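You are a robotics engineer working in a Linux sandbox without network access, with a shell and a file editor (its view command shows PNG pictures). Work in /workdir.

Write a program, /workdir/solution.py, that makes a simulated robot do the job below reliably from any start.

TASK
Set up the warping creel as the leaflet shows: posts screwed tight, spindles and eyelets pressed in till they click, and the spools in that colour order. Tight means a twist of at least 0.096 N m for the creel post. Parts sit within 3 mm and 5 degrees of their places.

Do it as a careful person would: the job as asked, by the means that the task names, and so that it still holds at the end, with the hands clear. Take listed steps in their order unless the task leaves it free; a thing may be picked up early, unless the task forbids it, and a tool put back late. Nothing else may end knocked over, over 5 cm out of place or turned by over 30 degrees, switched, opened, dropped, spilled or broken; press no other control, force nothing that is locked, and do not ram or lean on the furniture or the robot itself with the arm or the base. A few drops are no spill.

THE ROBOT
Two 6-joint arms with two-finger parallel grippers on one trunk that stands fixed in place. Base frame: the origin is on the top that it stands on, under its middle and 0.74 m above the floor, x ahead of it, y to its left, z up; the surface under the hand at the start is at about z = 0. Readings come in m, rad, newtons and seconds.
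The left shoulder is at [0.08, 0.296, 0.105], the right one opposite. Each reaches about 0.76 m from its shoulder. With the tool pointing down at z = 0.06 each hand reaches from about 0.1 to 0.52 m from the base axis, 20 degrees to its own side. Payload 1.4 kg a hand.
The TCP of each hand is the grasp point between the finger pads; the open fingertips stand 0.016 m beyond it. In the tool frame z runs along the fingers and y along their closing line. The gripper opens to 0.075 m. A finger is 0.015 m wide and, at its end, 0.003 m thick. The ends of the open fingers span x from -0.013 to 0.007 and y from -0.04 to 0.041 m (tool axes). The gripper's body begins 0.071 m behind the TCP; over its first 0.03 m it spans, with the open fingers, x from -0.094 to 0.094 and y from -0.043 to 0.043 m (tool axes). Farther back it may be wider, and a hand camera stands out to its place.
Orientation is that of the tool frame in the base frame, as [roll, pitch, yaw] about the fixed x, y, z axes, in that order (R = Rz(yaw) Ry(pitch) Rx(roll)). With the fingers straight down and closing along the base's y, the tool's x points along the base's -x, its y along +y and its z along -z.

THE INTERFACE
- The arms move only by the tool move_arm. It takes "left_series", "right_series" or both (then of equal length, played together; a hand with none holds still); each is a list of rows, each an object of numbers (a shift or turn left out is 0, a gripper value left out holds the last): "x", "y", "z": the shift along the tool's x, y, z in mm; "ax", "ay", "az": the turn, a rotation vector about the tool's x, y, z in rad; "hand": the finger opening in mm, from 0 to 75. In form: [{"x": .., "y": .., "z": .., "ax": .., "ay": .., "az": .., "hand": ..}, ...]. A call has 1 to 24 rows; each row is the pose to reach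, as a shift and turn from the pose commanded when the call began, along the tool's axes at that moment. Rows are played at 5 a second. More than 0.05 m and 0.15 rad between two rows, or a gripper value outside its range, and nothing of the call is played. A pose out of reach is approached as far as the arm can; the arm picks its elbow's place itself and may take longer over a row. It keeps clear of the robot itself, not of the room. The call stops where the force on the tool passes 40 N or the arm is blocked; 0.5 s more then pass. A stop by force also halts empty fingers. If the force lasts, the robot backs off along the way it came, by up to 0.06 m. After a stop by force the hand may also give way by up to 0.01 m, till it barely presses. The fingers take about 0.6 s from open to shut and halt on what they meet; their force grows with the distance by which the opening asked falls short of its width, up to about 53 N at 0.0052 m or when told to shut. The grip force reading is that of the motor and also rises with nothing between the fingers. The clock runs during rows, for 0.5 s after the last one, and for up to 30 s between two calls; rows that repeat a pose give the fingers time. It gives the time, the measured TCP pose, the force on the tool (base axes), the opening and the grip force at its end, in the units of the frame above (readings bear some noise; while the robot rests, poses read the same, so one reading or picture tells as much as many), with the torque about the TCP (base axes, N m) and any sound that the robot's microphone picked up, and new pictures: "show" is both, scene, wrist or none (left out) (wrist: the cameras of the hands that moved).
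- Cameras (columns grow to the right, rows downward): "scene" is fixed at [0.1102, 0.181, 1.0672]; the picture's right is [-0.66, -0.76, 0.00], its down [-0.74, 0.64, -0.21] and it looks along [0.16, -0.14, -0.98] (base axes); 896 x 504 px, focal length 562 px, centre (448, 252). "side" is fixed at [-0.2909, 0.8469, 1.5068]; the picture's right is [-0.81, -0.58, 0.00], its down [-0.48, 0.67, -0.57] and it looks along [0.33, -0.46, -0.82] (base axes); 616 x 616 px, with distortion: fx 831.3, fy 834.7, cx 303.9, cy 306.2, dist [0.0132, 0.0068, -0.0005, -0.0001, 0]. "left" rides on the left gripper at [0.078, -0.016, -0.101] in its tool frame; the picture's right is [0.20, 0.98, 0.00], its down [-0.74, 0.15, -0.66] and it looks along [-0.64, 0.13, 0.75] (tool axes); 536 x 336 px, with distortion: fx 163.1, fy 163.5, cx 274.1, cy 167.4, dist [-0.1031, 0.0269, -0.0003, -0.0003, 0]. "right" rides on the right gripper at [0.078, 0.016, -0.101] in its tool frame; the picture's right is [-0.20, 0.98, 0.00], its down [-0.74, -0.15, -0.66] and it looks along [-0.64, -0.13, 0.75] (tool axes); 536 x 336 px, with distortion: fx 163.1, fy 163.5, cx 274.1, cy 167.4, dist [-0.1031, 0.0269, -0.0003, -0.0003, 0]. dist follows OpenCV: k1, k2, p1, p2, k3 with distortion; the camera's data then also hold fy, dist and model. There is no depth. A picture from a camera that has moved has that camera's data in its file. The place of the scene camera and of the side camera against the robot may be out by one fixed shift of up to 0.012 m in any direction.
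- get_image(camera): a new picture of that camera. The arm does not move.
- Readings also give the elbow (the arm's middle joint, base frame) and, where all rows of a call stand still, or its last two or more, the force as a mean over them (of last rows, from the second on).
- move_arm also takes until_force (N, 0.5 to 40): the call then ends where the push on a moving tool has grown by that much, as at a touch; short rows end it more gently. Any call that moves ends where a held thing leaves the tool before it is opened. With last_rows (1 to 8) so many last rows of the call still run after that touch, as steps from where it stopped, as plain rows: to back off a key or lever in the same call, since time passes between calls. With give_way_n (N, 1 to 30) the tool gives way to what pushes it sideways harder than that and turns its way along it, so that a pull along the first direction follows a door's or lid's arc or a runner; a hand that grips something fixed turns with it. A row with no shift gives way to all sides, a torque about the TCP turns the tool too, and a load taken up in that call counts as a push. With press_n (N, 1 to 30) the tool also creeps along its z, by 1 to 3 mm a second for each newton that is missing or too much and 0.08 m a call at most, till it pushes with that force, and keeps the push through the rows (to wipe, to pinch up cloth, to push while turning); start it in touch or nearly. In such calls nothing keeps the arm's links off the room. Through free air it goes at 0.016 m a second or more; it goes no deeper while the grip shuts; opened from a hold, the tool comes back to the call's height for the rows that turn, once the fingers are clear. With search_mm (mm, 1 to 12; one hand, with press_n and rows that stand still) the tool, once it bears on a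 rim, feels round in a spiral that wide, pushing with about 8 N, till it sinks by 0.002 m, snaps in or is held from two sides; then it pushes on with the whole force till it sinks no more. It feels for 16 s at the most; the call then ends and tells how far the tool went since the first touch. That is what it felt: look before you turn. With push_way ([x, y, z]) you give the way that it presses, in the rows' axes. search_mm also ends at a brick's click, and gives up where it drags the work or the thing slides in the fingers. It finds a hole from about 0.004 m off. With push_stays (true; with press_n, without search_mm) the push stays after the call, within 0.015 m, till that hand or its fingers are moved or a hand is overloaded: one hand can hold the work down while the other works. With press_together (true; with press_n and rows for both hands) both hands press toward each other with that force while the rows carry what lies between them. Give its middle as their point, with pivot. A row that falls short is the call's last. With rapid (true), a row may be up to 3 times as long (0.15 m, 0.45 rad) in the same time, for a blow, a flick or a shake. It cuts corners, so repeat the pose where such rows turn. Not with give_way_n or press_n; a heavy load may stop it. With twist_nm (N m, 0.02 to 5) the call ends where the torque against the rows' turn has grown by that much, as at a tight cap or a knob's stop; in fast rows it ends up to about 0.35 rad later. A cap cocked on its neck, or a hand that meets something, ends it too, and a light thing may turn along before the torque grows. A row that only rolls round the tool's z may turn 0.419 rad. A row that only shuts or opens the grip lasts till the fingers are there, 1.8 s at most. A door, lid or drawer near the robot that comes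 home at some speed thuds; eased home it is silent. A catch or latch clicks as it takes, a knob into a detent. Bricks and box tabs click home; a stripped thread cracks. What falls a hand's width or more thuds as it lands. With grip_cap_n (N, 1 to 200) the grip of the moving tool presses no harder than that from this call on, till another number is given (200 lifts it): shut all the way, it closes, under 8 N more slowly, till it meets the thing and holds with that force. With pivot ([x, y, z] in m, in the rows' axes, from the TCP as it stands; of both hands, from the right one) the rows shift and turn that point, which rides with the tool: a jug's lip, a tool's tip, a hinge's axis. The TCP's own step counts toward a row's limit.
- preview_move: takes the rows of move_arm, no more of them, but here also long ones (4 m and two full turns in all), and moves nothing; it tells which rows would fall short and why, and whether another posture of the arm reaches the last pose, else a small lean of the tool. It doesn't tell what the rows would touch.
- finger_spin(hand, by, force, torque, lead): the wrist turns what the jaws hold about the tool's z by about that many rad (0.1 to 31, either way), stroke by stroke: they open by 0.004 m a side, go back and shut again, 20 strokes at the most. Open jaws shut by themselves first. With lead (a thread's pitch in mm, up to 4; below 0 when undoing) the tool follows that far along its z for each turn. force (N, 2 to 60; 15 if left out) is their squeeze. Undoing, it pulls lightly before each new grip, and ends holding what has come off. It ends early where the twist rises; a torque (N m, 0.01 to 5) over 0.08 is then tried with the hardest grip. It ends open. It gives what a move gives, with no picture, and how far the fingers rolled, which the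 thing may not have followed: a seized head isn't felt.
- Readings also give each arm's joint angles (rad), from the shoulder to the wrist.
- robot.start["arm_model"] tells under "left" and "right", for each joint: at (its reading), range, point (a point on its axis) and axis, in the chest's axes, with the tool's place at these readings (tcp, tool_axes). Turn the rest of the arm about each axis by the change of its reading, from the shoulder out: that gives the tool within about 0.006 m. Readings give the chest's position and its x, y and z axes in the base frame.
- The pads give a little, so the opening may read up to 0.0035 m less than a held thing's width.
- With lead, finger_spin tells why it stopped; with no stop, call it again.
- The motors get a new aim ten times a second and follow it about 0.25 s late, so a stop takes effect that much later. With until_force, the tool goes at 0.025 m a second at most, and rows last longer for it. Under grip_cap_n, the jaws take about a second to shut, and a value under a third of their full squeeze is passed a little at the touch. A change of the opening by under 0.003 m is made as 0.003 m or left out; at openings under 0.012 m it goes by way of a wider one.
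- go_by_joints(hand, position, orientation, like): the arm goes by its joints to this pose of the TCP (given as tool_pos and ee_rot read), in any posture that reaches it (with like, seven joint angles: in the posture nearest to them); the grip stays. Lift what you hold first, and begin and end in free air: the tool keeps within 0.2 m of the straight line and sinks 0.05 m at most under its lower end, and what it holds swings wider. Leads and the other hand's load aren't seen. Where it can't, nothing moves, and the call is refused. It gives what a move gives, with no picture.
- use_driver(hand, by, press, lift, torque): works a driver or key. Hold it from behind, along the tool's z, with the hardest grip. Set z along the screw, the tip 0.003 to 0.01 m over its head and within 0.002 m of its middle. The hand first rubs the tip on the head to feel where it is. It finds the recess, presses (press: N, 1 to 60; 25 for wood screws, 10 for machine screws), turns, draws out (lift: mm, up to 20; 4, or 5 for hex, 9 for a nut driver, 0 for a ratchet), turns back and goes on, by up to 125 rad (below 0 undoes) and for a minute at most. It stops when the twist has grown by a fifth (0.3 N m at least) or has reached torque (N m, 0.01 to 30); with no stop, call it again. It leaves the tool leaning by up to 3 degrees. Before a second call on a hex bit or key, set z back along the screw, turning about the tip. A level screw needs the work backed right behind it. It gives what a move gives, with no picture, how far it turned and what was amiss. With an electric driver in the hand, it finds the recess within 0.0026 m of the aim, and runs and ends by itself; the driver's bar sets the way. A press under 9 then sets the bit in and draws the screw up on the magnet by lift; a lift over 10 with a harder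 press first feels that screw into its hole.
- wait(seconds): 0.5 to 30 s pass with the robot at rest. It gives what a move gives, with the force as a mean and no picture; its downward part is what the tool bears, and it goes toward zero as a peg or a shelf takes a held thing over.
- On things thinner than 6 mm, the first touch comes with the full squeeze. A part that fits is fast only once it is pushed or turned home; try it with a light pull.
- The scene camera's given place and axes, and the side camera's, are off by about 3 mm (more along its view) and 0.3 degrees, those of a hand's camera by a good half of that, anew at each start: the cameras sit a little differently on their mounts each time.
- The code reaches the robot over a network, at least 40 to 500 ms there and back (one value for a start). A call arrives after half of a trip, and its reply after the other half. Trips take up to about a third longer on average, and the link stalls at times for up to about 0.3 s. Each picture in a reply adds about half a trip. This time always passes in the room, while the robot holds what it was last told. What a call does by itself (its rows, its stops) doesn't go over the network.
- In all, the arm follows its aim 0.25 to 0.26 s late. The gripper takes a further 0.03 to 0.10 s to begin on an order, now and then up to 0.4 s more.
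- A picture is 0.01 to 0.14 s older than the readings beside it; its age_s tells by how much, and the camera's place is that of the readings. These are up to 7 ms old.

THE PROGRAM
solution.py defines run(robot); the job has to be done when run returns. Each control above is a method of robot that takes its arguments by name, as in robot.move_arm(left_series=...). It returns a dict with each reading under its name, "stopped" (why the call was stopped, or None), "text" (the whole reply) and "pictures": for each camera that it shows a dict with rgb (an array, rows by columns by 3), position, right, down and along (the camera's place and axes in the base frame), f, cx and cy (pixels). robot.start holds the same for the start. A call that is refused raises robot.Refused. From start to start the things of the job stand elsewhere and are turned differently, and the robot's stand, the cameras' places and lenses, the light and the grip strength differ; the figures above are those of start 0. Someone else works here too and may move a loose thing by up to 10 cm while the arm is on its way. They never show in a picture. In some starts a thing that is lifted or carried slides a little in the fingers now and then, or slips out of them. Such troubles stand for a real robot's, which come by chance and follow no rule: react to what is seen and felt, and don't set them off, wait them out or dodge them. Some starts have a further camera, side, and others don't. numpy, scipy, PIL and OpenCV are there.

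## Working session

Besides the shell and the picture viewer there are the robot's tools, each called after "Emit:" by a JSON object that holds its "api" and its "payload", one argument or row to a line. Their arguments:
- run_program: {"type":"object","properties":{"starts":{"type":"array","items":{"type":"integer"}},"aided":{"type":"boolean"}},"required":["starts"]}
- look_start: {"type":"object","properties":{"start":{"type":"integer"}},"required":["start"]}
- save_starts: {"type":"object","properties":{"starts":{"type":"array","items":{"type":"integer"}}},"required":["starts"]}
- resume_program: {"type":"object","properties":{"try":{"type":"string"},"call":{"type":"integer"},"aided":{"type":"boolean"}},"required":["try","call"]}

Start 0 reads:
t: 0.0
left_tool_pos: [0.3866, 0.2209, 0.1323]
left_ee_rot: [-3.14, -0.024, 3.138]
left_wrist_force: [0.0, -0.2, -0.9]
left_wrist_torque: [0.0, -0.01, 0.02]
left_opening: 0.075
left_grasp_force: 0.0
left_joint angles: [0.208, 0.447, 0.0, 1.253, 1.466, 1.564, 0.204]
left_elbow: [0.1911, 0.2721, 0.343]
right_tool_pos: [0.3962, -0.2962, 0.1256]
right_ee_rot: [3.136, -0.031, 3.136]
right_wrist_force: [0.1, 0.2, 1.2]
right_wrist_torque: [0.04, 0.03, -0.03]
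right_opening: 0.075
right_grasp_force: 0.1
right_joint angles: [0.007, 0.457, 0.0, 1.265, 1.45, 1.566, 0.012]
right_elbow: [0.1961, -0.2989, 0.342]
chest position: [0.0001, -0.0, 0.105]
chest axes: [[1.0, 0.0, 0.0], [0.0, 1.0, 0.0], [0.0, 0.0, 1.0]]
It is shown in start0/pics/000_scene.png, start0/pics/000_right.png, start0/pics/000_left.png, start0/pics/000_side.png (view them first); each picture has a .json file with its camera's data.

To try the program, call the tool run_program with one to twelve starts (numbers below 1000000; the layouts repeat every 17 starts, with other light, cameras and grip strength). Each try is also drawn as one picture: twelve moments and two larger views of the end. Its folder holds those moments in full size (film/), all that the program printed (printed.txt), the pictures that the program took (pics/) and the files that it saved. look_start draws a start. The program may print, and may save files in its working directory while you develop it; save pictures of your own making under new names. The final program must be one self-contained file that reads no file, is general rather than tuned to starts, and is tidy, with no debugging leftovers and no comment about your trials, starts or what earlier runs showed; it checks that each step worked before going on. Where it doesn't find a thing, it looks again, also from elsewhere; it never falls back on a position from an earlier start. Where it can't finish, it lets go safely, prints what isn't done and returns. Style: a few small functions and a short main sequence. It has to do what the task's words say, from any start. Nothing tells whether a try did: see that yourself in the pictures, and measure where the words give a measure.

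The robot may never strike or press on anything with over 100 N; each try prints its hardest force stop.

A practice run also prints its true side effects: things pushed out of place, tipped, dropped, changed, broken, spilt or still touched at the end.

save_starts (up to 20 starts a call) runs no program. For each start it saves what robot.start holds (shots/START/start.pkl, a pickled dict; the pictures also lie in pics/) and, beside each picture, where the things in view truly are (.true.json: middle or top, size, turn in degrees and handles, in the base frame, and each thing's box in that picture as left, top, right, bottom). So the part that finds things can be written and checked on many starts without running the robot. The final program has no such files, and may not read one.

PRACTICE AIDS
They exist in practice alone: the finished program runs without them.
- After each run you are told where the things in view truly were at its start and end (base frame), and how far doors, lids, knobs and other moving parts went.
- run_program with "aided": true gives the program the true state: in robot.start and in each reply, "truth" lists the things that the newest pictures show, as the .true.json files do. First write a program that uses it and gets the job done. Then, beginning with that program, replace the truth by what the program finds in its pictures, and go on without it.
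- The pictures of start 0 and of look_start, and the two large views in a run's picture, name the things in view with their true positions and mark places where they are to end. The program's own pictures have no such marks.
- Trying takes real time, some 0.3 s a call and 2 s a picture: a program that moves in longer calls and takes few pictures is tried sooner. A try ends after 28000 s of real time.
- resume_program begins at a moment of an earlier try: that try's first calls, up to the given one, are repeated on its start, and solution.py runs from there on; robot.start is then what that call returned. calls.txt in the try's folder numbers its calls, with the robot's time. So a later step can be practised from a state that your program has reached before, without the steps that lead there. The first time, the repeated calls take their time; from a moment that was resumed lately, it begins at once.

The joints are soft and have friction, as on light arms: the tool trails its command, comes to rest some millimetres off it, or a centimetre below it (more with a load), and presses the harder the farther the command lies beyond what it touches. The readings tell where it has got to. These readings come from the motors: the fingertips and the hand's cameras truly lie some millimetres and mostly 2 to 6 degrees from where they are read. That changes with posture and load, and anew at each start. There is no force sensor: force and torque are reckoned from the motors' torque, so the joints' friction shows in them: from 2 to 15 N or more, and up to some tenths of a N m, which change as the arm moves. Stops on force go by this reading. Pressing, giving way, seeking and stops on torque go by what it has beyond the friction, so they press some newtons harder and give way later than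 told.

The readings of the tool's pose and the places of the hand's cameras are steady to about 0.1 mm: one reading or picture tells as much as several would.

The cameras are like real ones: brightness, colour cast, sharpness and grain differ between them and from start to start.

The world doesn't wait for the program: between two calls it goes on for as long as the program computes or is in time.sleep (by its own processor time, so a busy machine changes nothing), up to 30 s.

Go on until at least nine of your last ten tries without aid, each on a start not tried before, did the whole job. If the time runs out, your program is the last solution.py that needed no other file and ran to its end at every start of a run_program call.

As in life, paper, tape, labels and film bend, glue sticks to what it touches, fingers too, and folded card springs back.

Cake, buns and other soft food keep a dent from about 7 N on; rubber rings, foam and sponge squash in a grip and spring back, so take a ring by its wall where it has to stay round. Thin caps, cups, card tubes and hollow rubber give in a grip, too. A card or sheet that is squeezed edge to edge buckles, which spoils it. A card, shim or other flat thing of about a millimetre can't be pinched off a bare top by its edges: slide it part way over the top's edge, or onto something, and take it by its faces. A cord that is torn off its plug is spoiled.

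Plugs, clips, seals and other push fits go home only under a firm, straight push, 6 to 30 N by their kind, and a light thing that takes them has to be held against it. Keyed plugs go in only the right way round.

```bash
cd /workdir; ls -laR . | head -50; cat start0/pics/*.json; nproc; free -g; python3 -c "import cv2, numpy, scipy; print(cv2.__version__, numpy.__version__, scipy.__version__)"; pip list 2>/dev/null
```

```text
.:
total 16
drwxr-xr-x  4 agent agent 4096 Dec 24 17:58 .
drwxr-xr-x 22 root  root  4096 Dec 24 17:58 ..
drwxr-xr-x  2 agent agent 4096 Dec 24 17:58 pics
drwxr-xr-x  3 agent agent 4096 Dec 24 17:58 start0

./pics:
total 8
drwxr-xr-x 2 agent agent 4096 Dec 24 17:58 .
drwxr-xr-x 4 agent agent 4096 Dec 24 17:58 ..

./start0:
total 12
drwxr-xr-x 3 agent agent 4096 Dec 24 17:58 .
drwxr-xr-x 4 agent agent 4096 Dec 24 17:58 ..
drwxr-xr-x 2 agent agent 4096 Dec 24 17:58 pics

./start0/pics:
total 1788
drwxr-xr-x 2 agent agent   4096 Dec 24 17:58 .
drwxr-xr-x 3 agent agent   4096 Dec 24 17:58 ..
-rw-r--r-- 1 agent agent    277 Jan  1  1970 000_left.json
-rw-r--r-- 1 agent agent 282376 Jan  1  1970 000_left.png
-rw-r--r-- 1 agent agent    281 Jan  1  1970 000_right.json
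-rw-r--r-- 1 agent agent 286674 Jan  1  1970 000_right.png
-rw-r--r-- 1 agent agent    198 Jan  1  1970 000_scene.json
-rw-r--r-- 1 agent agent 665527 Jan  1  1970 000_scene.png
-rw-r--r-- 1 agent agent    279 Jan  1  1970 000_side.json
-rw-r--r-- 1 agent agent 565272 Jan  1  1970 000_side.png
{"position": [0.3115, 0.2058, 0.2348], "right": [-0.2003, 0.9797, 0.0022], "down": [0.7549, 0.1529, 0.6378], "along": [0.6245, 0.1294, -0.7702], "f": 163.1, "cx": 274.1, "cy": 167.4, "fy": 163.5, "dist": [-0.1031, 0.0269, -0.0003, -0.0003, 0], "model": "radial", "age_s": 0.05}{"position": [0.3221, -0.2792, 0.2286], "right": [0.2068, 0.9784, -0.0023], "down": [0.7581, -0.1587, 0.6325], "along": [0.6184, -0.1325, -0.7746], "f": 163.1, "cx": 274.1, "cy": 167.4, "fy": 163.5, "dist": [-0.1031, 0.0269, -0.0003, -0.0003, 0], "model": "radial", "age_s": 0.046}{"position": [0.1102, 0.181, 1.0672], "right": [-0.6556, -0.7551, 0.0], "down": [-0.7389, 0.6415, -0.2063], "along": [0.1558, -0.1352, -0.9785], "f": 561.5, "cx": 448.0, "cy": 252.0, "age_s": 0.071}{"position": [-0.2909, 0.8469, 1.5068], "right": [-0.8133, -0.5818, 0.0], "down": [-0.4788, 0.6692, -0.5682], "along": [0.3306, -0.4621, -0.8229], "f": 831.3, "cx": 303.9, "cy": 306.2, "fy": 834.7, "dist": [0.0132, 0.0068, -0.0005, -0.0001, 0], "model": "radial", "age_s": 0.082}2
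               total        used        free      shared  buff/cache   available
Mem:               3           0           3           0           0           3
Swap:              0           0           0
4.12.0 2.3.5 1.16.1
```

View /workdir/start0/pics/000_scene.png

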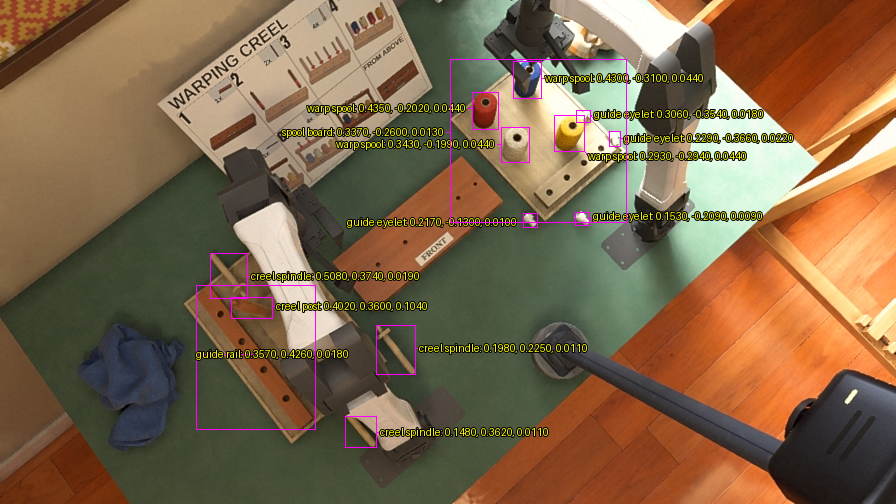

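View /workdir/start0/pics/000_side.png

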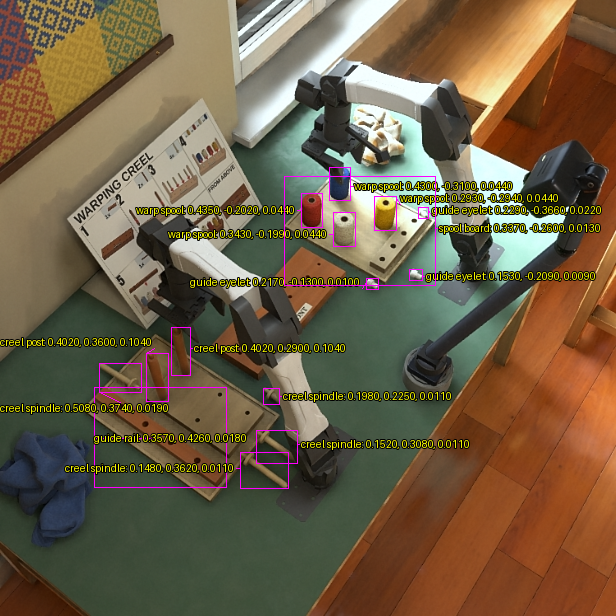

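View /workdir/start0/pics/000_left.png

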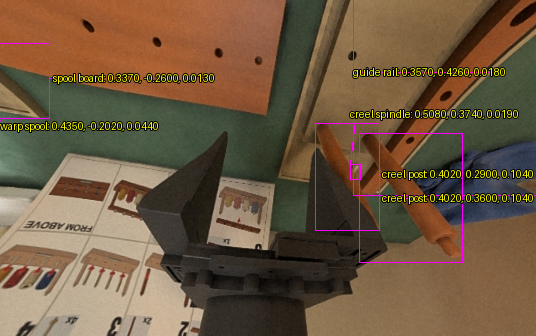

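View /workdir/start0/pics/000_right.png

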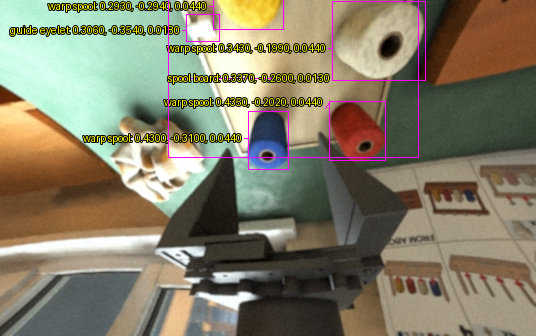

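Emit:
{"api": "save_starts", "payload": {
  "starts": [0,1,2,3,4,5,6,7,8,9,10,11,12,13,14,15,16]
}}

```text
shots/0: start.pkl, pics/000_scene.true.json, pics/000_right.true.json, pics/000_left.true.json, pics/000_side.true.json
shots/1: start.pkl, pics/000_scene.true.json, pics/000_right.true.json, pics/000_left.true.json, pics/000_side.true.json
shots/2: start.pkl, pics/000_scene.true.json, pics/000_right.true.json, pics/000_left.true.json, pics/000_side.true.json
start 3: the simulator could not run this start; take another
shots/4: start.pkl, pics/000_scene.true.json, pics/000_right.true.json, pics/000_left.true.json, pics/000_side.true.json
shots/5: start.pkl, pics/000_scene.true.json, pics/000_right.true.json, pics/000_left.true.json, pics/000_side.true.json
shots/6: start.pkl, pics/000_scene.true.json, pics/000_right.true.json, pics/000_left.true.json, pics/000_side.true.json
shots/7: start.pkl, pics/000_scene.true.json, pics/000_right.true.json, pics/000_left.true.json, pics/000_side.true.json
shots/8: start.pkl, pics/000_scene.true.json, pics/000_right.true.json, pics/000_left.true.json, pics/000_side.true.json
shots/9: start.pkl, pics/000_scene.true.json, pics/000_right.true.json, pics/000_left.true.json, pics/000_side.true.json
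shots/10: start.pkl, pics/000_scene.true.json, pics/000_right.true.json, pics/000_left.true.json, pics/000_side.true.json
shots/11: start.pkl, pics/000_scene.true.json, pics/000_right.true.json, pics/000_left.true.json, pics/000_side.true.json
shots/12: start.pkl, pics/000_scene.true.json, pics/000_right.true.json, pics/000_left.true.json, pics/000_side.true.json
shots/13: start.pkl, pics/000_scene.true.json, pics/000_right.true.json, pics/000_left.true.json, pics/000_side.true.json
shots/14: start.pkl, pics/000_scene.true.json, pics/000_right.true.json, pics/000_left.true.json, pics/000_side.true.json
shots/15: start.pkl, pics/000_scene.true.json, pics/000_right.true.json, pics/000_left.true.json, pics/000_side.true.json
shots/16: start.pkl, pics/000_scene.true.json, pics/000_right.true.json, pics/000_left.true.json, pics/000_side.true.json
```

```bash
cd /workdir; ls shots/0 shots/0/pics; cat shots/0/pics/000_scene.true.json; echo; cat shots/0/pics/000_side.true.json; python3 -c "
import pickle
d=pickle.load(open('shots/0/start.pkl','rb'))
for k,v in d.items():
    if k=='pictures':
        for c,p in v.items(): print(c,{a:(b if a!='rgb' else b.shape) for a,b in p.items()})
    else: print(k,repr(v))
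"
```

```text
shots/0:
pics
start.pkl

shots/0/pics:
000_left.json
000_left.png
000_left.true.json
000_right.json
000_right.png
000_right.true.json
000_scene.json
000_scene.png
000_scene.true.json
000_side.json
000_side.png
000_side.true.json
{"time_s": 0.0, "things": [{"name": "warp spool", "centre": [0.43, -0.31, 0.044], "size": [0.046, 0.046, 0.072], "yaw": 59.0, "tilt": 0, "foot_top_z": [0.008, 0.08], "box": [513, 61, 541, 98]}, {"name": "warp spool", "centre": [0.343, -0.199, 0.044], "size": [0.046, 0.046, 0.072], "yaw": 158.0, "tilt": 0, "foot_top_z": [0.008, 0.08], "box": [501, 127, 529, 162]}, {"name": "warp spool", "centre": [0.435, -0.202, 0.044], "size": [0.046, 0.046, 0.072], "yaw": -52.0, "tilt": 0, "foot_top_z": [0.008, 0.08], "box": [472, 92, 498, 129]}, {"name": "warp spool", "centre": [0.293, -0.294, 0.044], "size": [0.046, 0.046, 0.072], "yaw": -45.0, "tilt": 0, "foot_top_z": [0.008, 0.08], "box": [554, 115, 584, 151]}, {"name": "guide rail", "centre": [0.357, 0.426, 0.018], "size": [0.312, 0.03, 0.02], "yaw": 0.0, "tilt": 0, "foot_top_z": [0.008, 0.028], "box": [196, 285, 315, 429]}, {"name": "creel spindle", "centre": [0.152, 0.308, 0.011], "size": [0.028, 0.028, 0.11], "yaw": 86.0, "tilt": 96, "foot_top_z": [-0.014, 0.037]}, {"name": "creel spindle", "centre": [0.508, 0.374, 0.019], "size": [0.028, 0.028, 0.11], "yaw": -67.0, "tilt": 95, "foot_top_z": [-0.002, 0.04], "box": [210, 253, 247, 298]}, {"name": "creel spindle", "centre": [0.198, 0.225, 0.011], "size": [0.028, 0.028, 0.11], "yaw": -96.0, "tilt": 95, "foot_top_z": [-0.014, 0.035], "box": [376, 325, 415, 374]}, {"name": "creel spindle", "centre": [0.148, 0.362, 0.011], "size": [0.028, 0.028, 0.11], "yaw": 86.0, "tilt": 96, "foot_top_z": [-0.014, 0.036], "box": [345, 416, 376, 447]}, {"name":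 "creel post", "centre": [0.402, 0.29, 0.104], "size": [0.02, 0.02, 0.172], "yaw": -90.0, "tilt": 0, "foot_top_z": [0.018, 0.19]}, {"name": "creel post", "centre": [0.402, 0.36, 0.104], "size": [0.02, 0.02, 0.172], "yaw": -90.0, "tilt": 0, "foot_top_z": [0.018, 0.19], "box": [231, 297, 272, 318]}, {"name": "guide eyelet", "centre": [0.217, -0.13, 0.01], "size": [0.019, 0.019, 0.026], "yaw": 179.0, "tilt": 90, "foot_top_z": [0.0, 0.019], "box": [523, 213, 537, 227]}, {"name": "guide eyelet", "centre": [0.306, -0.354, 0.018], "size": [0.019, 0.019, 0.026], "yaw": 89.0, "tilt": 91, "foot_top_z": [0.008, 0.028], "box": [576, 110, 590, 122]}, {"name": "guide eyelet", "centre": [0.229, -0.366, 0.022], "size": [0.019, 0.019, 0.026], "yaw": 147.0, "tilt": 90, "foot_top_z": [0.012, 0.031], "box": [609, 131, 620, 146]}, {"name": "guide eyelet", "centre": [0.153, -0.209, 0.009], "size": [0.019, 0.019, 0.026], "yaw": 77.0, "tilt": 74, "foot_top_z": [-0.008, 0.025], "box": [575, 212, 589, 225]}, {"name": "spool board", "centre": [0.337, -0.26, 0.013], "size": [0.22, 0.28, 0.026], "yaw": -90.0, "tilt": 0, "foot_top_z": [0.0, 0.026], "box": [450, 59, 626, 222]}]}
{"time_s": 0.0, "things": [{"name": "warp spool", "centre": [0.43, -0.31, 0.044], "size": [0.046, 0.046, 0.072], "yaw": 59.0, "tilt": 0, "foot_top_z": [0.008, 0.08], "box": [329, 167, 350, 200]}, {"name": "warp spool", "centre": [0.343, -0.199, 0.044], "size": [0.046, 0.046, 0.072], "yaw": 158.0, "tilt": 0, "foot_top_z": [0.008, 0.08], "box": [333, 212, 355, 246]}, {"name": "warp spool", "centre": [0.435, -0.202, 0.044], "size": [0.046, 0.046, 0.072], "yaw": -52.0, "tilt": 0, "foot_top_z": [0.008, 0.08], "box": [301, 193, 322, 227]}, {"name": "warp spool", "centre": [0.293, -0.294, 0.044], "size": [0.046, 0.046, 0.072], "yaw":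 -45.0, "tilt": 0, "foot_top_z": [0.008, 0.08], "box": [374, 196, 396, 230]}, {"name": "guide rail", "centre": [0.357, 0.426, 0.018], "size": [0.312, 0.03, 0.02], "yaw": 0.0, "tilt": 0, "foot_top_z": [0.008, 0.028], "box": [94, 387, 226, 487]}, {"name": "creel spindle", "centre": [0.152, 0.308, 0.011], "size": [0.028, 0.028, 0.11], "yaw": 86.0, "tilt": 96, "foot_top_z": [-0.014, 0.037], "box": [256, 430, 297, 463]}, {"name": "creel spindle", "centre": [0.508, 0.374, 0.019], "size": [0.028, 0.028, 0.11], "yaw": -67.0, "tilt": 95, "foot_top_z": [-0.002, 0.04], "box": [99, 363, 141, 392]}, {"name": "creel spindle", "centre": [0.198, 0.225, 0.011], "size": [0.028, 0.028, 0.11], "yaw": -96.0, "tilt": 95, "foot_top_z": [-0.014, 0.035], "box": [263, 388, 279, 404]}, {"name": "creel spindle", "centre": [0.148, 0.362, 0.011], "size": [0.028, 0.028, 0.11], "yaw": 86.0, "tilt": 96, "foot_top_z": [-0.014, 0.036], "box": [240, 452, 288, 488]}, {"name": "creel post", "centre": [0.402, 0.29, 0.104], "size": [0.02, 0.02, 0.172], "yaw": -90.0, "tilt": 0, "foot_top_z": [0.018, 0.19], "box": [171, 327, 190, 375]}, {"name": "creel post", "centre": [0.402, 0.36, 0.104], "size": [0.02, 0.02, 0.172], "yaw": -90.0, "tilt": 0, "foot_top_z": [0.018, 0.19], "box": [146, 353, 168, 401]}, {"name": "guide eyelet", "centre": [0.217, -0.13, 0.01], "size": [0.019, 0.019, 0.026], "yaw": 179.0, "tilt": 90, "foot_top_z": [0.0, 0.019], "box": [366, 278, 378, 289]}, {"name": "guide eyelet", "centre": [0.306, -0.354, 0.018], "size": [0.019, 0.019, 0.026], "yaw": 89.0, "tilt": 91, "foot_top_z": [0.008, 0.028]}, {"name": "guide eyelet", "centre": [0.229, -0.366, 0.022], "size": [0.019, 0.019, 0.026], "yaw": 147.0, "tilt": 90, "foot_top_z": [0.012, 0.031], "box": [418, 207, 428, 218]}, {"name": "guide eyelet", "centre":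 [0.153, -0.209, 0.009], "size": [0.019, 0.019, 0.026], "yaw": 77.0, "tilt": 74, "foot_top_z": [-0.008, 0.025], "box": [409, 269, 422, 280]}, {"name": "spool board", "centre": [0.337, -0.26, 0.013], "size": [0.22, 0.28, 0.026], "yaw": -90.0, "tilt": 0, "foot_top_z": [0.0, 0.026], "box": [284, 176, 435, 285]}]}stopped None
text 't: 0.0\nleft_tool_pos: [0.3866, 0.2209, 0.1323]\nleft_ee_rot: [-3.14, -0.024, 3.138]\nleft_wrist_force: [0.0, -0.2, -0.9]\nleft_wrist_torque: [0.0, -0.01, 0.02]\nleft_opening: 0.075\nleft_grasp_force: 0.0\nleft_joint angles: [0.208, 0.447, 0.0, 1.253, 1.466, 1.564, 0.204]\nleft_elbow: [0.1911, 0.2721, 0.343]\nright_tool_pos: [0.3962, -0.2962, 0.1256]\nright_ee_rot: [3.136, -0.031, 3.136]\nright_wrist_force: [0.1, 0.2, 1.2]\nright_wrist_torque: [0.04, 0.03, -0.03]\nright_opening: 0.075\nright_grasp_force: 0.1\nright_joint angles: [0.007, 0.457, 0.0, 1.265, 1.45, 1.566, 0.012]\nright_elbow: [0.1961, -0.2989, 0.342]\nchest position: [0.0001, -0.0, 0.105]\nchest axes: [[1.0, 0.0, 0.0], [0.0, 1.0, 0.0], [0.0, 0.0, 1.0]]'
t 0.0
left_tool_pos [0.3866, 0.2209, 0.1323]
left_ee_rot [-3.14, -0.024, 3.138]
left_wrist_force [0.0, -0.2, -0.9]
left_wrist_torque [0.0, -0.01, 0.02]
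left_opening 0.075
left_grasp_force 0.0
left_joint angles [0.208, 0.447, 0.0, 1.253, 1.466, 1.564, 0.204]
left_elbow [0.1911, 0.2721, 0.343]
right_tool_pos [0.3962, -0.2962, 0.1256]
right_ee_rot [3.136, -0.031, 3.136]
right_wrist_force [0.1, 0.2, 1.2]
right_wrist_torque [0.04, 0.03, -0.03]
right_opening 0.075
right_grasp_force 0.1
right_joint angles [0.007, 0.457, 0.0, 1.265, 1.45, 1.566, 0.012]
right_elbow [0.1961, -0.2989, 0.342]
chest position [0.0001, -0.0, 0.105]
chest axes [[1.0, 0.0, 0.0], [0.0, 1.0, 0.0], [0.0, 0.0, 1.0]]
scene {'position': array([0.1102, 0.181 , 1.0672]), 'right': array([-0.6556, -0.7551,  0.    ]), 'down': array([-0.7389,  0.6415, -0.2063]), 'along': array([ 0.1558, -0.1352, -0.9785]), 'f': 561.5, 'cx': 448.0, 'cy': 252.0, 'age_s': 0.071, 'rgb': (504, 896, 3)}
right {'position': array([ 0.3221, -0.2792,  0.2286]), 'right': array([ 0.2068,  0.9784, -0.0023]), 'down': array([ 0.7581, -0.1587,  0.6325]), 'along': array([ 0.6184, -0.1325, -0.7746]), 'f': 163.1, 'cx': 274.1, 'cy': 167.4, 'fy': 163.5, 'dist': array([-0.1031,  0.0269, -0.0003, -0.0003,  0.    ]), 'model': 'radial', 'age_s': 0.046, 'rgb': (336, 536, 3)}
left {'position': array([0.3115, 0.2058, 0.2348]), 'right': array([-0.2003,  0.9797,  0.0022]), 'down': array([0.7549, 0.1529, 0.6378]), 'along': array([ 0.6245,  0.1294, -0.7702]), 'f': 163.1, 'cx': 274.1, 'cy': 167.4, 'fy': 163.5, 'dist': array([-0.1031,  0.0269, -0.0003, -0.0003,  0.    ]), 'model': 'radial', 'age_s': 0.05, 'rgb': (336, 536, 3)}
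side {'position': array([-0.2909,  0.8469,  1.5068]), 'right': array([-0.8133, -0.5818,  0.    ]), 'down': array([-0.4788,  0.6692, -0.5682]), 'along': array([ 0.3306, -0.4621, -0.8229]), 'f': 831.3, 'cx': 303.9, 'cy': 306.2, 'fy': 834.7, 'dist': array([ 0.0132,  0.0068, -0.0005, -0.0001,  0.    ]), 'model': 'radial', 'age_s': 0.082, 'rgb': (616, 616, 3)}
arm_model {'left': {'at': [0.20769, 0.4468, 0.0, 1.25245, 1.46608, 1.56399, 0.20351], 'range': [[-2.58309, 3.01942], [-1.53589, 2.05949], [0.0, 0.0], [0.03491, 3.05433], [-1.53589, 1.53589], [0.03491, 3.10669], [-2.05949, 2.05949]], 'point': [[0.06, 0.3, -0.0409], [0.0796, 0.2959, 0.0], [0.0796, 0.2959, 0.0], [0.1912, 0.2723, 0.2381], [0.4365, 0.2207, 0.2662], [0.4734, 0.2129, 0.1913], [0.4339, 0.221, 0.1569]], 'axis': [[0.0, 0.0, -1.0], [0.2061, 0.9785, 0.0], [0.0, 0.0, 0.0], [0.2061, 0.9785, 0.0], [0.2061, 0.9785, 0.0], [0.9783, -0.2061, -0.0238], [0.0247, 0.0018, 0.9997]], 'slides': [False, False, False, False, False, False, False], 'tcp': [0.3867, 0.2209, 0.0271], 'tool_axes': [[-0.9997, 0.0041, 0.0247], [0.0041, 1.0, -0.0019], [-0.0247, -0.0018, -0.9997]]}, 'right': {'at': [0.00716, 0.45658, 0.0, 1.26536, 1.45124, 1.56504, 0.01257], 'range': [[-2.58309, 3.01942], [-1.53589, 2.05949], [0.0, 0.0], [0.03491, 3.05433], [-1.53589, 1.53589], [0.03491, 3.10669], [-2.05949, 2.05949]], 'point': [[0.06, -0.3, -0.0409], [0.08, -0.2998, 0.0], [0.08, -0.2998, 0.0], [0.1964, -0.299, 0.237], [0.4476, -0.2972, 0.2594], [0.4848, -0.297, 0.1842], [0.4442, -0.2971, 0.1502]], 'axis': [[0.0, 0.0, 1.0], [-0.0071, 1.0, 0.0], [0.0, 0.0, 0.0], [-0.0071, 1.0, 0.0], [-0.0071, 1.0, 0.0], [-0.9995, -0.0071, 0.0316], [-0.0316, 0.0055, -0.9995]], 'slides': [False, False, False, False, False, False, False], 'tcp': [0.3961, -0.2961, 0.0206], 'tool_axes':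 [[-0.9995, 0.0055, 0.0317], [0.0057, 1.0, 0.0053], [-0.0316, 0.0055, -0.9995]]}}
```

View /workdir/shots/0/pics/000_scene.png

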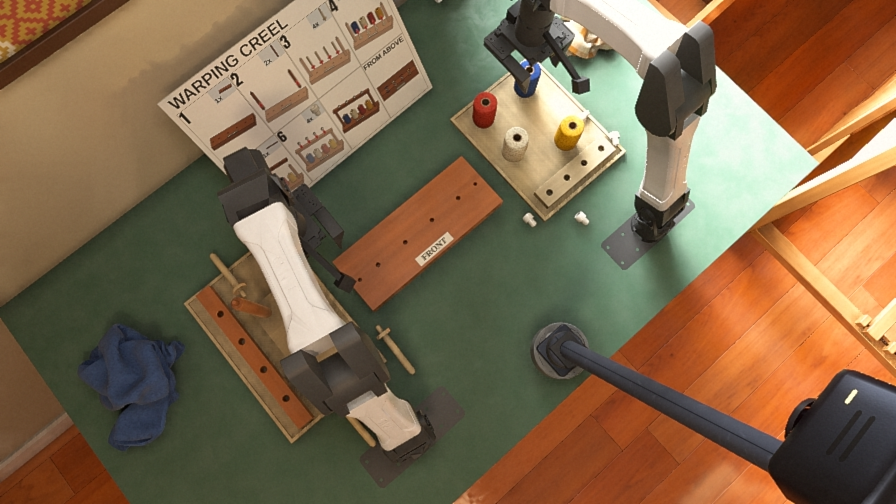

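```bash
cd /workdir; mkdir -p v; cat > mont.py <<'E'
import sys, cv2, numpy as np
def mont(files, cols, out, scale=1.0, labels=None):
    ims=[cv2.imread(f) if isinstance(f,str) else f for f in files]
    ims=[cv2.resize(i,None,fx=scale,fy=scale,interpolation=cv2.INTER_AREA if scale<1 else cv2.INTER_CUBIC) for i in ims]
    h=max(i.shape[0] for i in ims); w=max(i.shape[1] for i in ims)
    rows=(len(ims)+cols-1)//cols
    M=np.zeros((rows*h,cols*w,3),np.uint8)
    for k,i in enumerate(ims):
        r,c=divmod(k,cols); M[r*h:r*h+i.shape[0],c*w:c*w+i.shape[1]]=i
        lab=labels[k] if labels else (files[k][-30:] if isinstance(files[k],str) else str(k))
        cv2.putText(M,lab,(c*w+4,r*h+14),cv2.FONT_HERSHEY_SIMPLEX,0.45,(0,255,255),1)
    cv2.imwrite(out,M)
if __name__=='__main__':
    mont(sys.argv[4:],int(sys.argv[2]),sys.argv[1],float(sys.argv[3]))
E
python3 mont.py v/a.png 2 1 shots/{1,2,4,5}/pics/000_scene.png; python3 mont.py v/b.png 2 1 shots/{6,7,8,9}/pics/000_scene.png;python3 mont.py v/c.png 2 1 shots/{10,11,12,13}/pics/000_scene.png; python3 mont.py v/d.png 2 1 shots/{14,15,16}/pics/000_scene.png
```

```text
(no output)
```

View /workdir/v/a.png

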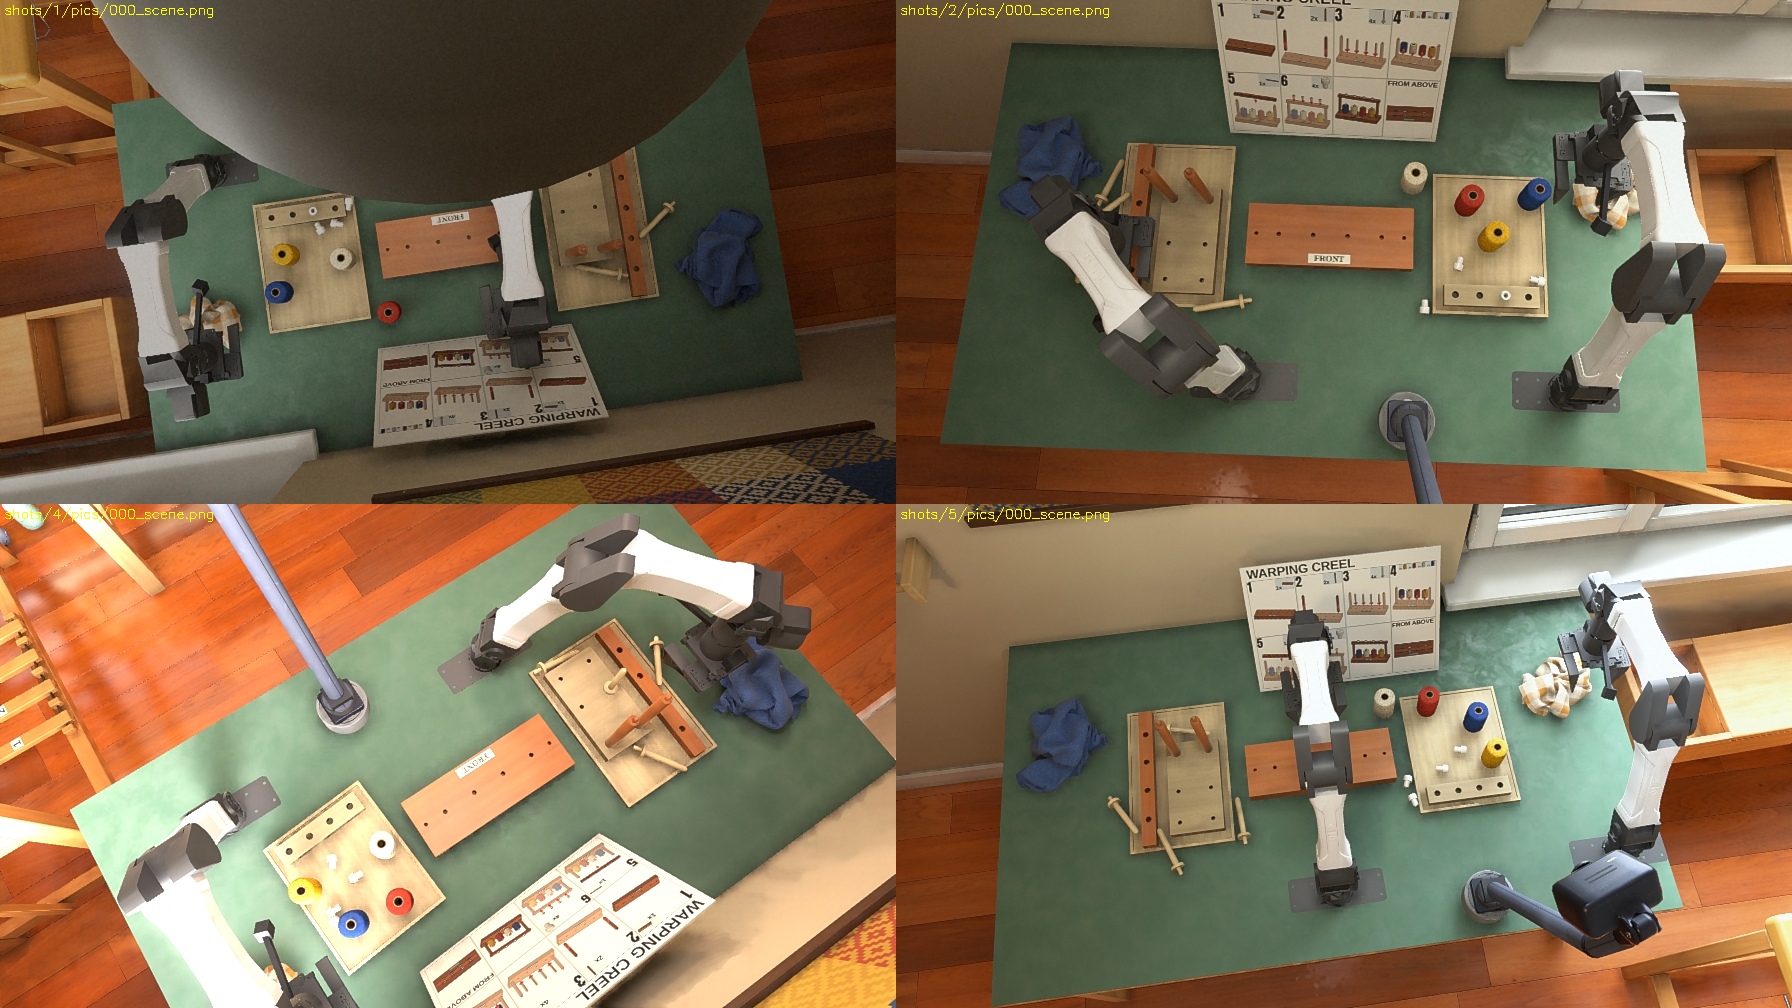

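View /workdir/v/b.png

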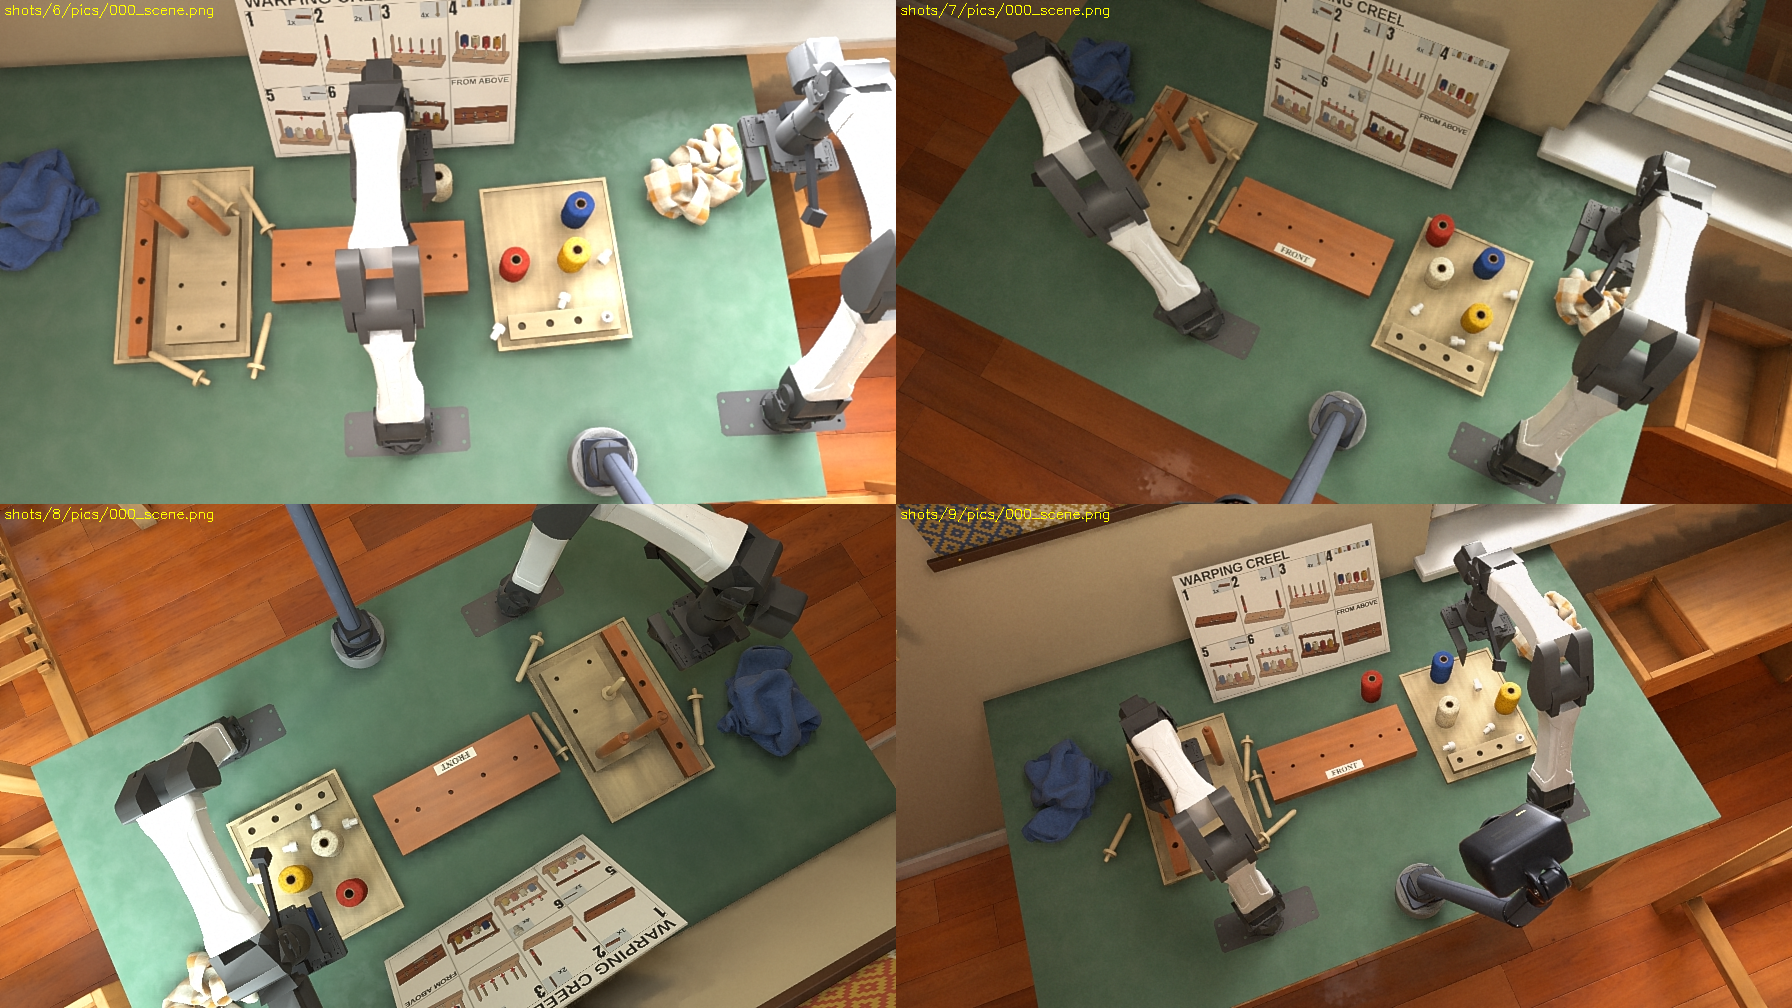

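View /workdir/v/c.png

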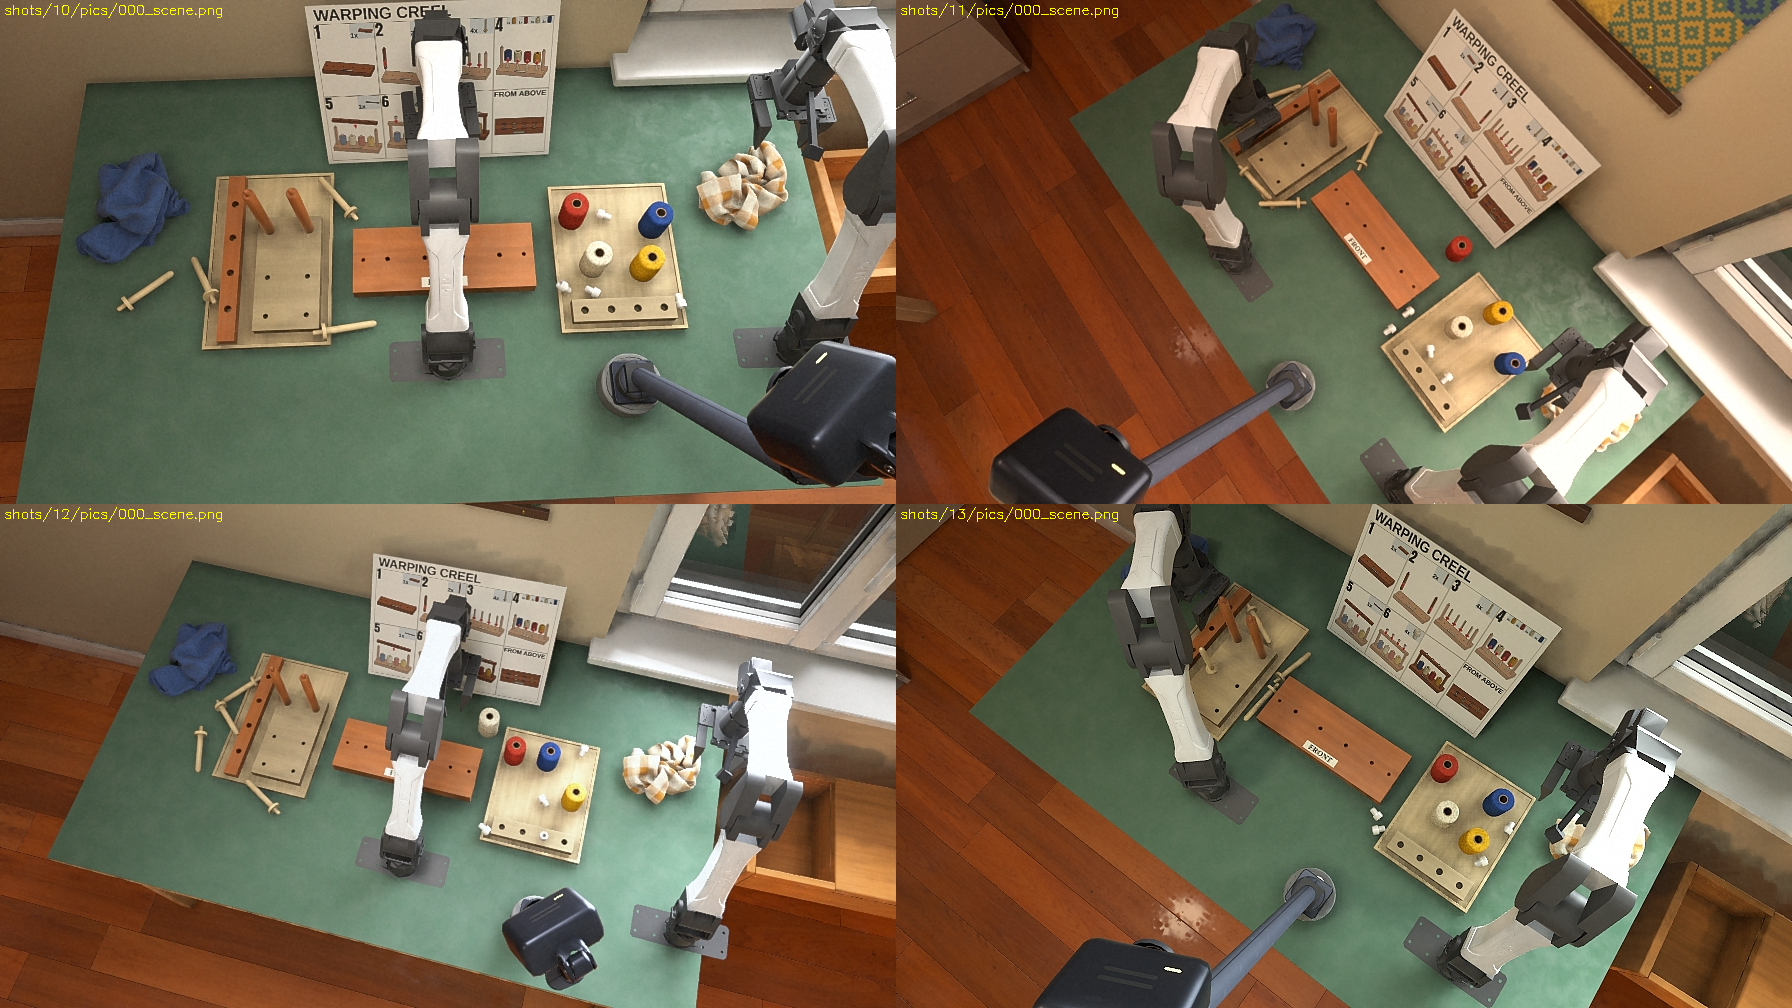

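View /workdir/v/d.png

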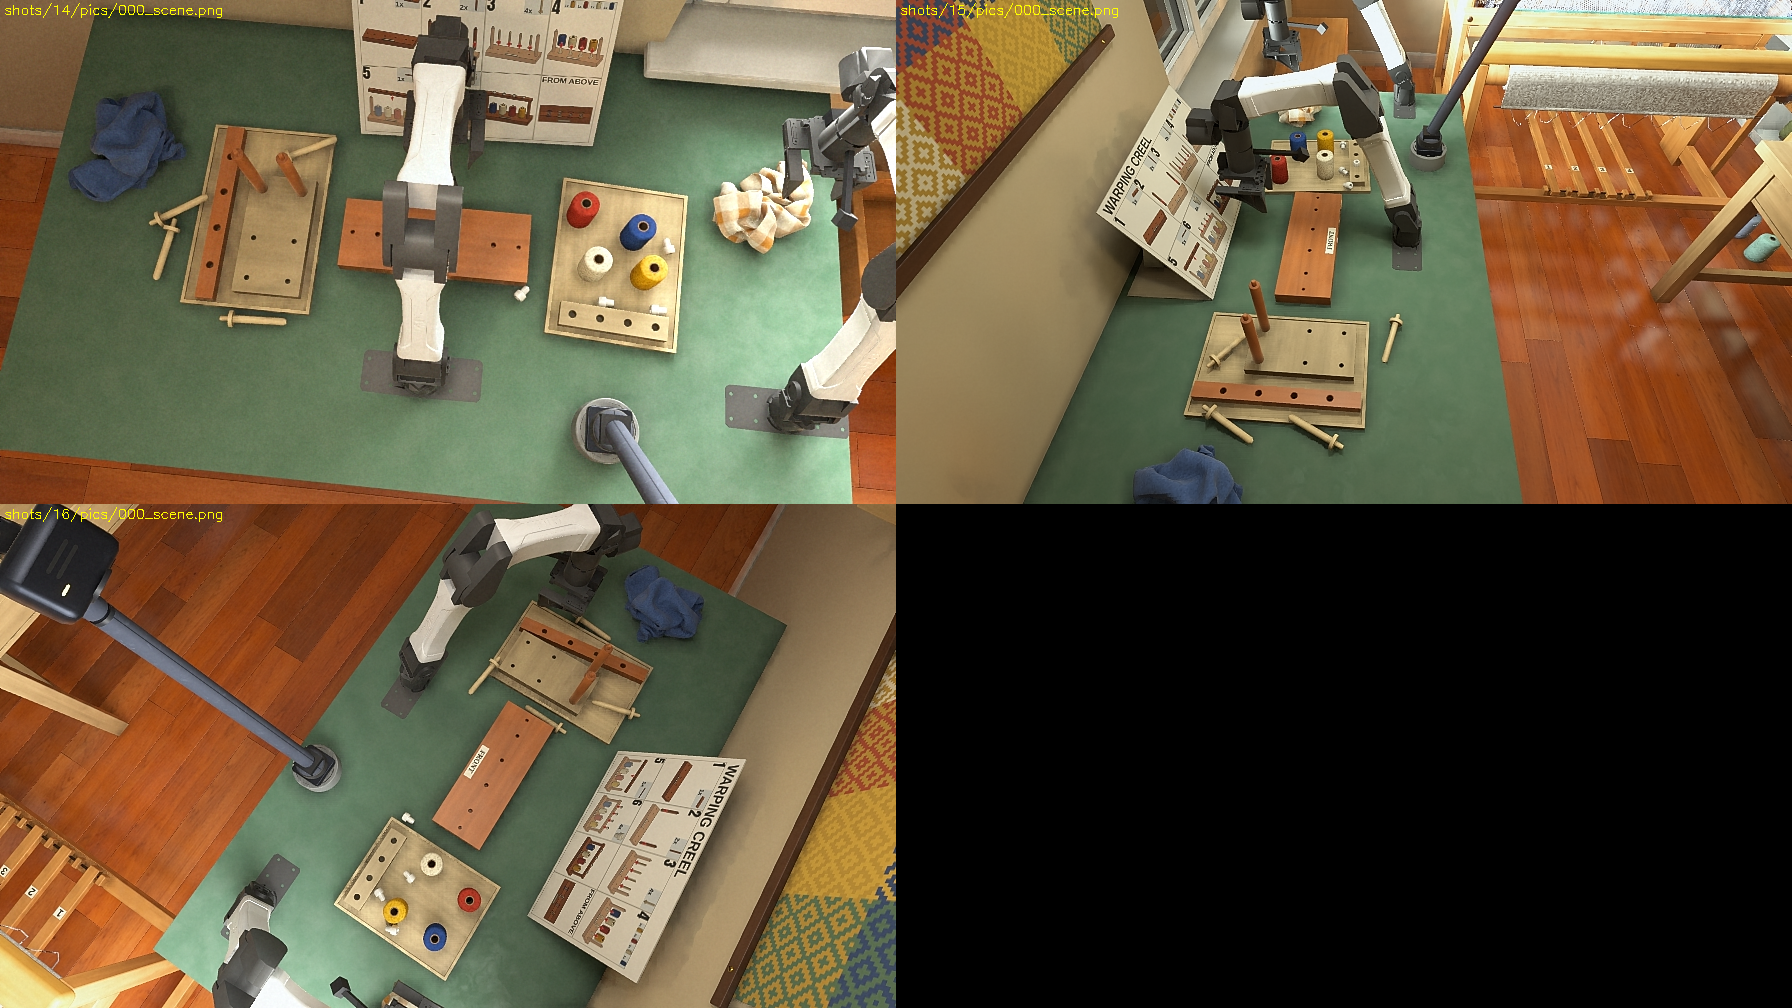

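```bash
cd /workdir; cat > tr.py <<'E'
import json,glob,sys
def truth(s):
    T=[]
    for f in sorted(glob.glob(f'shots/{s}/pics/*.true.json')):
        for t in json.load(open(f))['things']:
            if not any(t['name']==u['name'] and t['centre']==u['centre'] for u in T): T.append(t)
    return T
if __name__=='__main__':
  for s in sys.argv[1:]:
    print('start',s)
    for t in sorted(truth(s),key=lambda t:t['name']):
        print('  ',t['name'],t['centre'],t['size'] if s==sys.argv[1] else '',t['yaw'],t['tilt'],{k:v for k,v in t.items() if k not in('name','centre','size','yaw','tilt','box','foot_top_z')} or '')
E
python3 tr.py 2 1 4 5 6
```

```text
start 2
   creel post [0.402, 0.39, 0.104] [0.02, 0.02, 0.172] -90.0 0 
   creel post [0.402, 0.46, 0.104] [0.02, 0.02, 0.172] -90.0 0 
   creel spindle [0.286, 0.63, 0.011] [0.028, 0.028, 0.11] -119.0 95 
   creel spindle [0.199, 0.349, 0.018] [0.028, 0.028, 0.11] -142.0 84 
   creel spindle [0.377, 0.592, 0.016] [0.028, 0.028, 0.11] 22.0 86 
   creel spindle [0.435, 0.595, 0.011] [0.028, 0.028, 0.11] 71.0 95 
   guide eyelet [0.209, -0.035, 0.01] [0.019, 0.019, 0.026] -1.0 90 
   guide eyelet [0.293, -0.1, 0.018] [0.019, 0.019, 0.026] -21.0 90 
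   guide eyelet [0.232, -0.183, 0.025] [0.019, 0.019, 0.026] -90.0 0 
   guide eyelet [0.265, -0.249, 0.018] [0.019, 0.019, 0.026] 73.0 90 
   guide rail [0.357, 0.526, 0.018] [0.312, 0.03, 0.02] 0.0 0 
   spindle board [0.357, 0.46, 0.014] [0.22, 0.33, 0.028] -90.0 0 
   warp spool [0.429, -0.241, 0.044] [0.046, 0.046, 0.072] 36.0 0 
   warp spool [0.456, -0.009, 0.036] [0.046, 0.046, 0.072] 11.0 0 
   warp spool [0.412, -0.115, 0.044] [0.046, 0.046, 0.072] -90.0 0 
   warp spool [0.342, -0.16, 0.044] [0.046, 0.046, 0.072] -71.0 0 
start 1
   creel post [0.352, 0.44, 0.104]  -90.0 0 
   creel post [0.352, 0.51, 0.104]  -90.0 0 
   creel spindle [0.401, 0.505, 0.019]  -44.0 95 
   creel spindle [0.095, 0.441, 0.011]  98.0 96 
   creel spindle [0.308, 0.641, 0.016]  54.0 86 
   creel spindle [0.43, 0.35, 0.011]  -58.0 95 
   guide eyelet [0.215, -0.042, 0.018]  70.0 90 
   guide eyelet [0.182, -0.087, 0.025]  -90.0 0 
   guide eyelet [0.218, -0.082, 0.018]  -156.0 90 
   guide eyelet [0.177, -0.011, 0.02]  -34.0 76 
   guide rail [0.307, 0.576, 0.018]  0.0 0 Traceback (most recent call last):
  File "/workdir/tr.py", line 12, in <module>
    print('  ',t['name'],t['centre'],t['size'] if s==sys.argv[1] else '',t['yaw'],t['tilt'],{k:v for k,v in t.items() if k not in('name','centre','size','yaw','tilt','box','foot_top_z')} or '')
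                                                                         ~^^^^^^^
KeyError: 'yaw'
```

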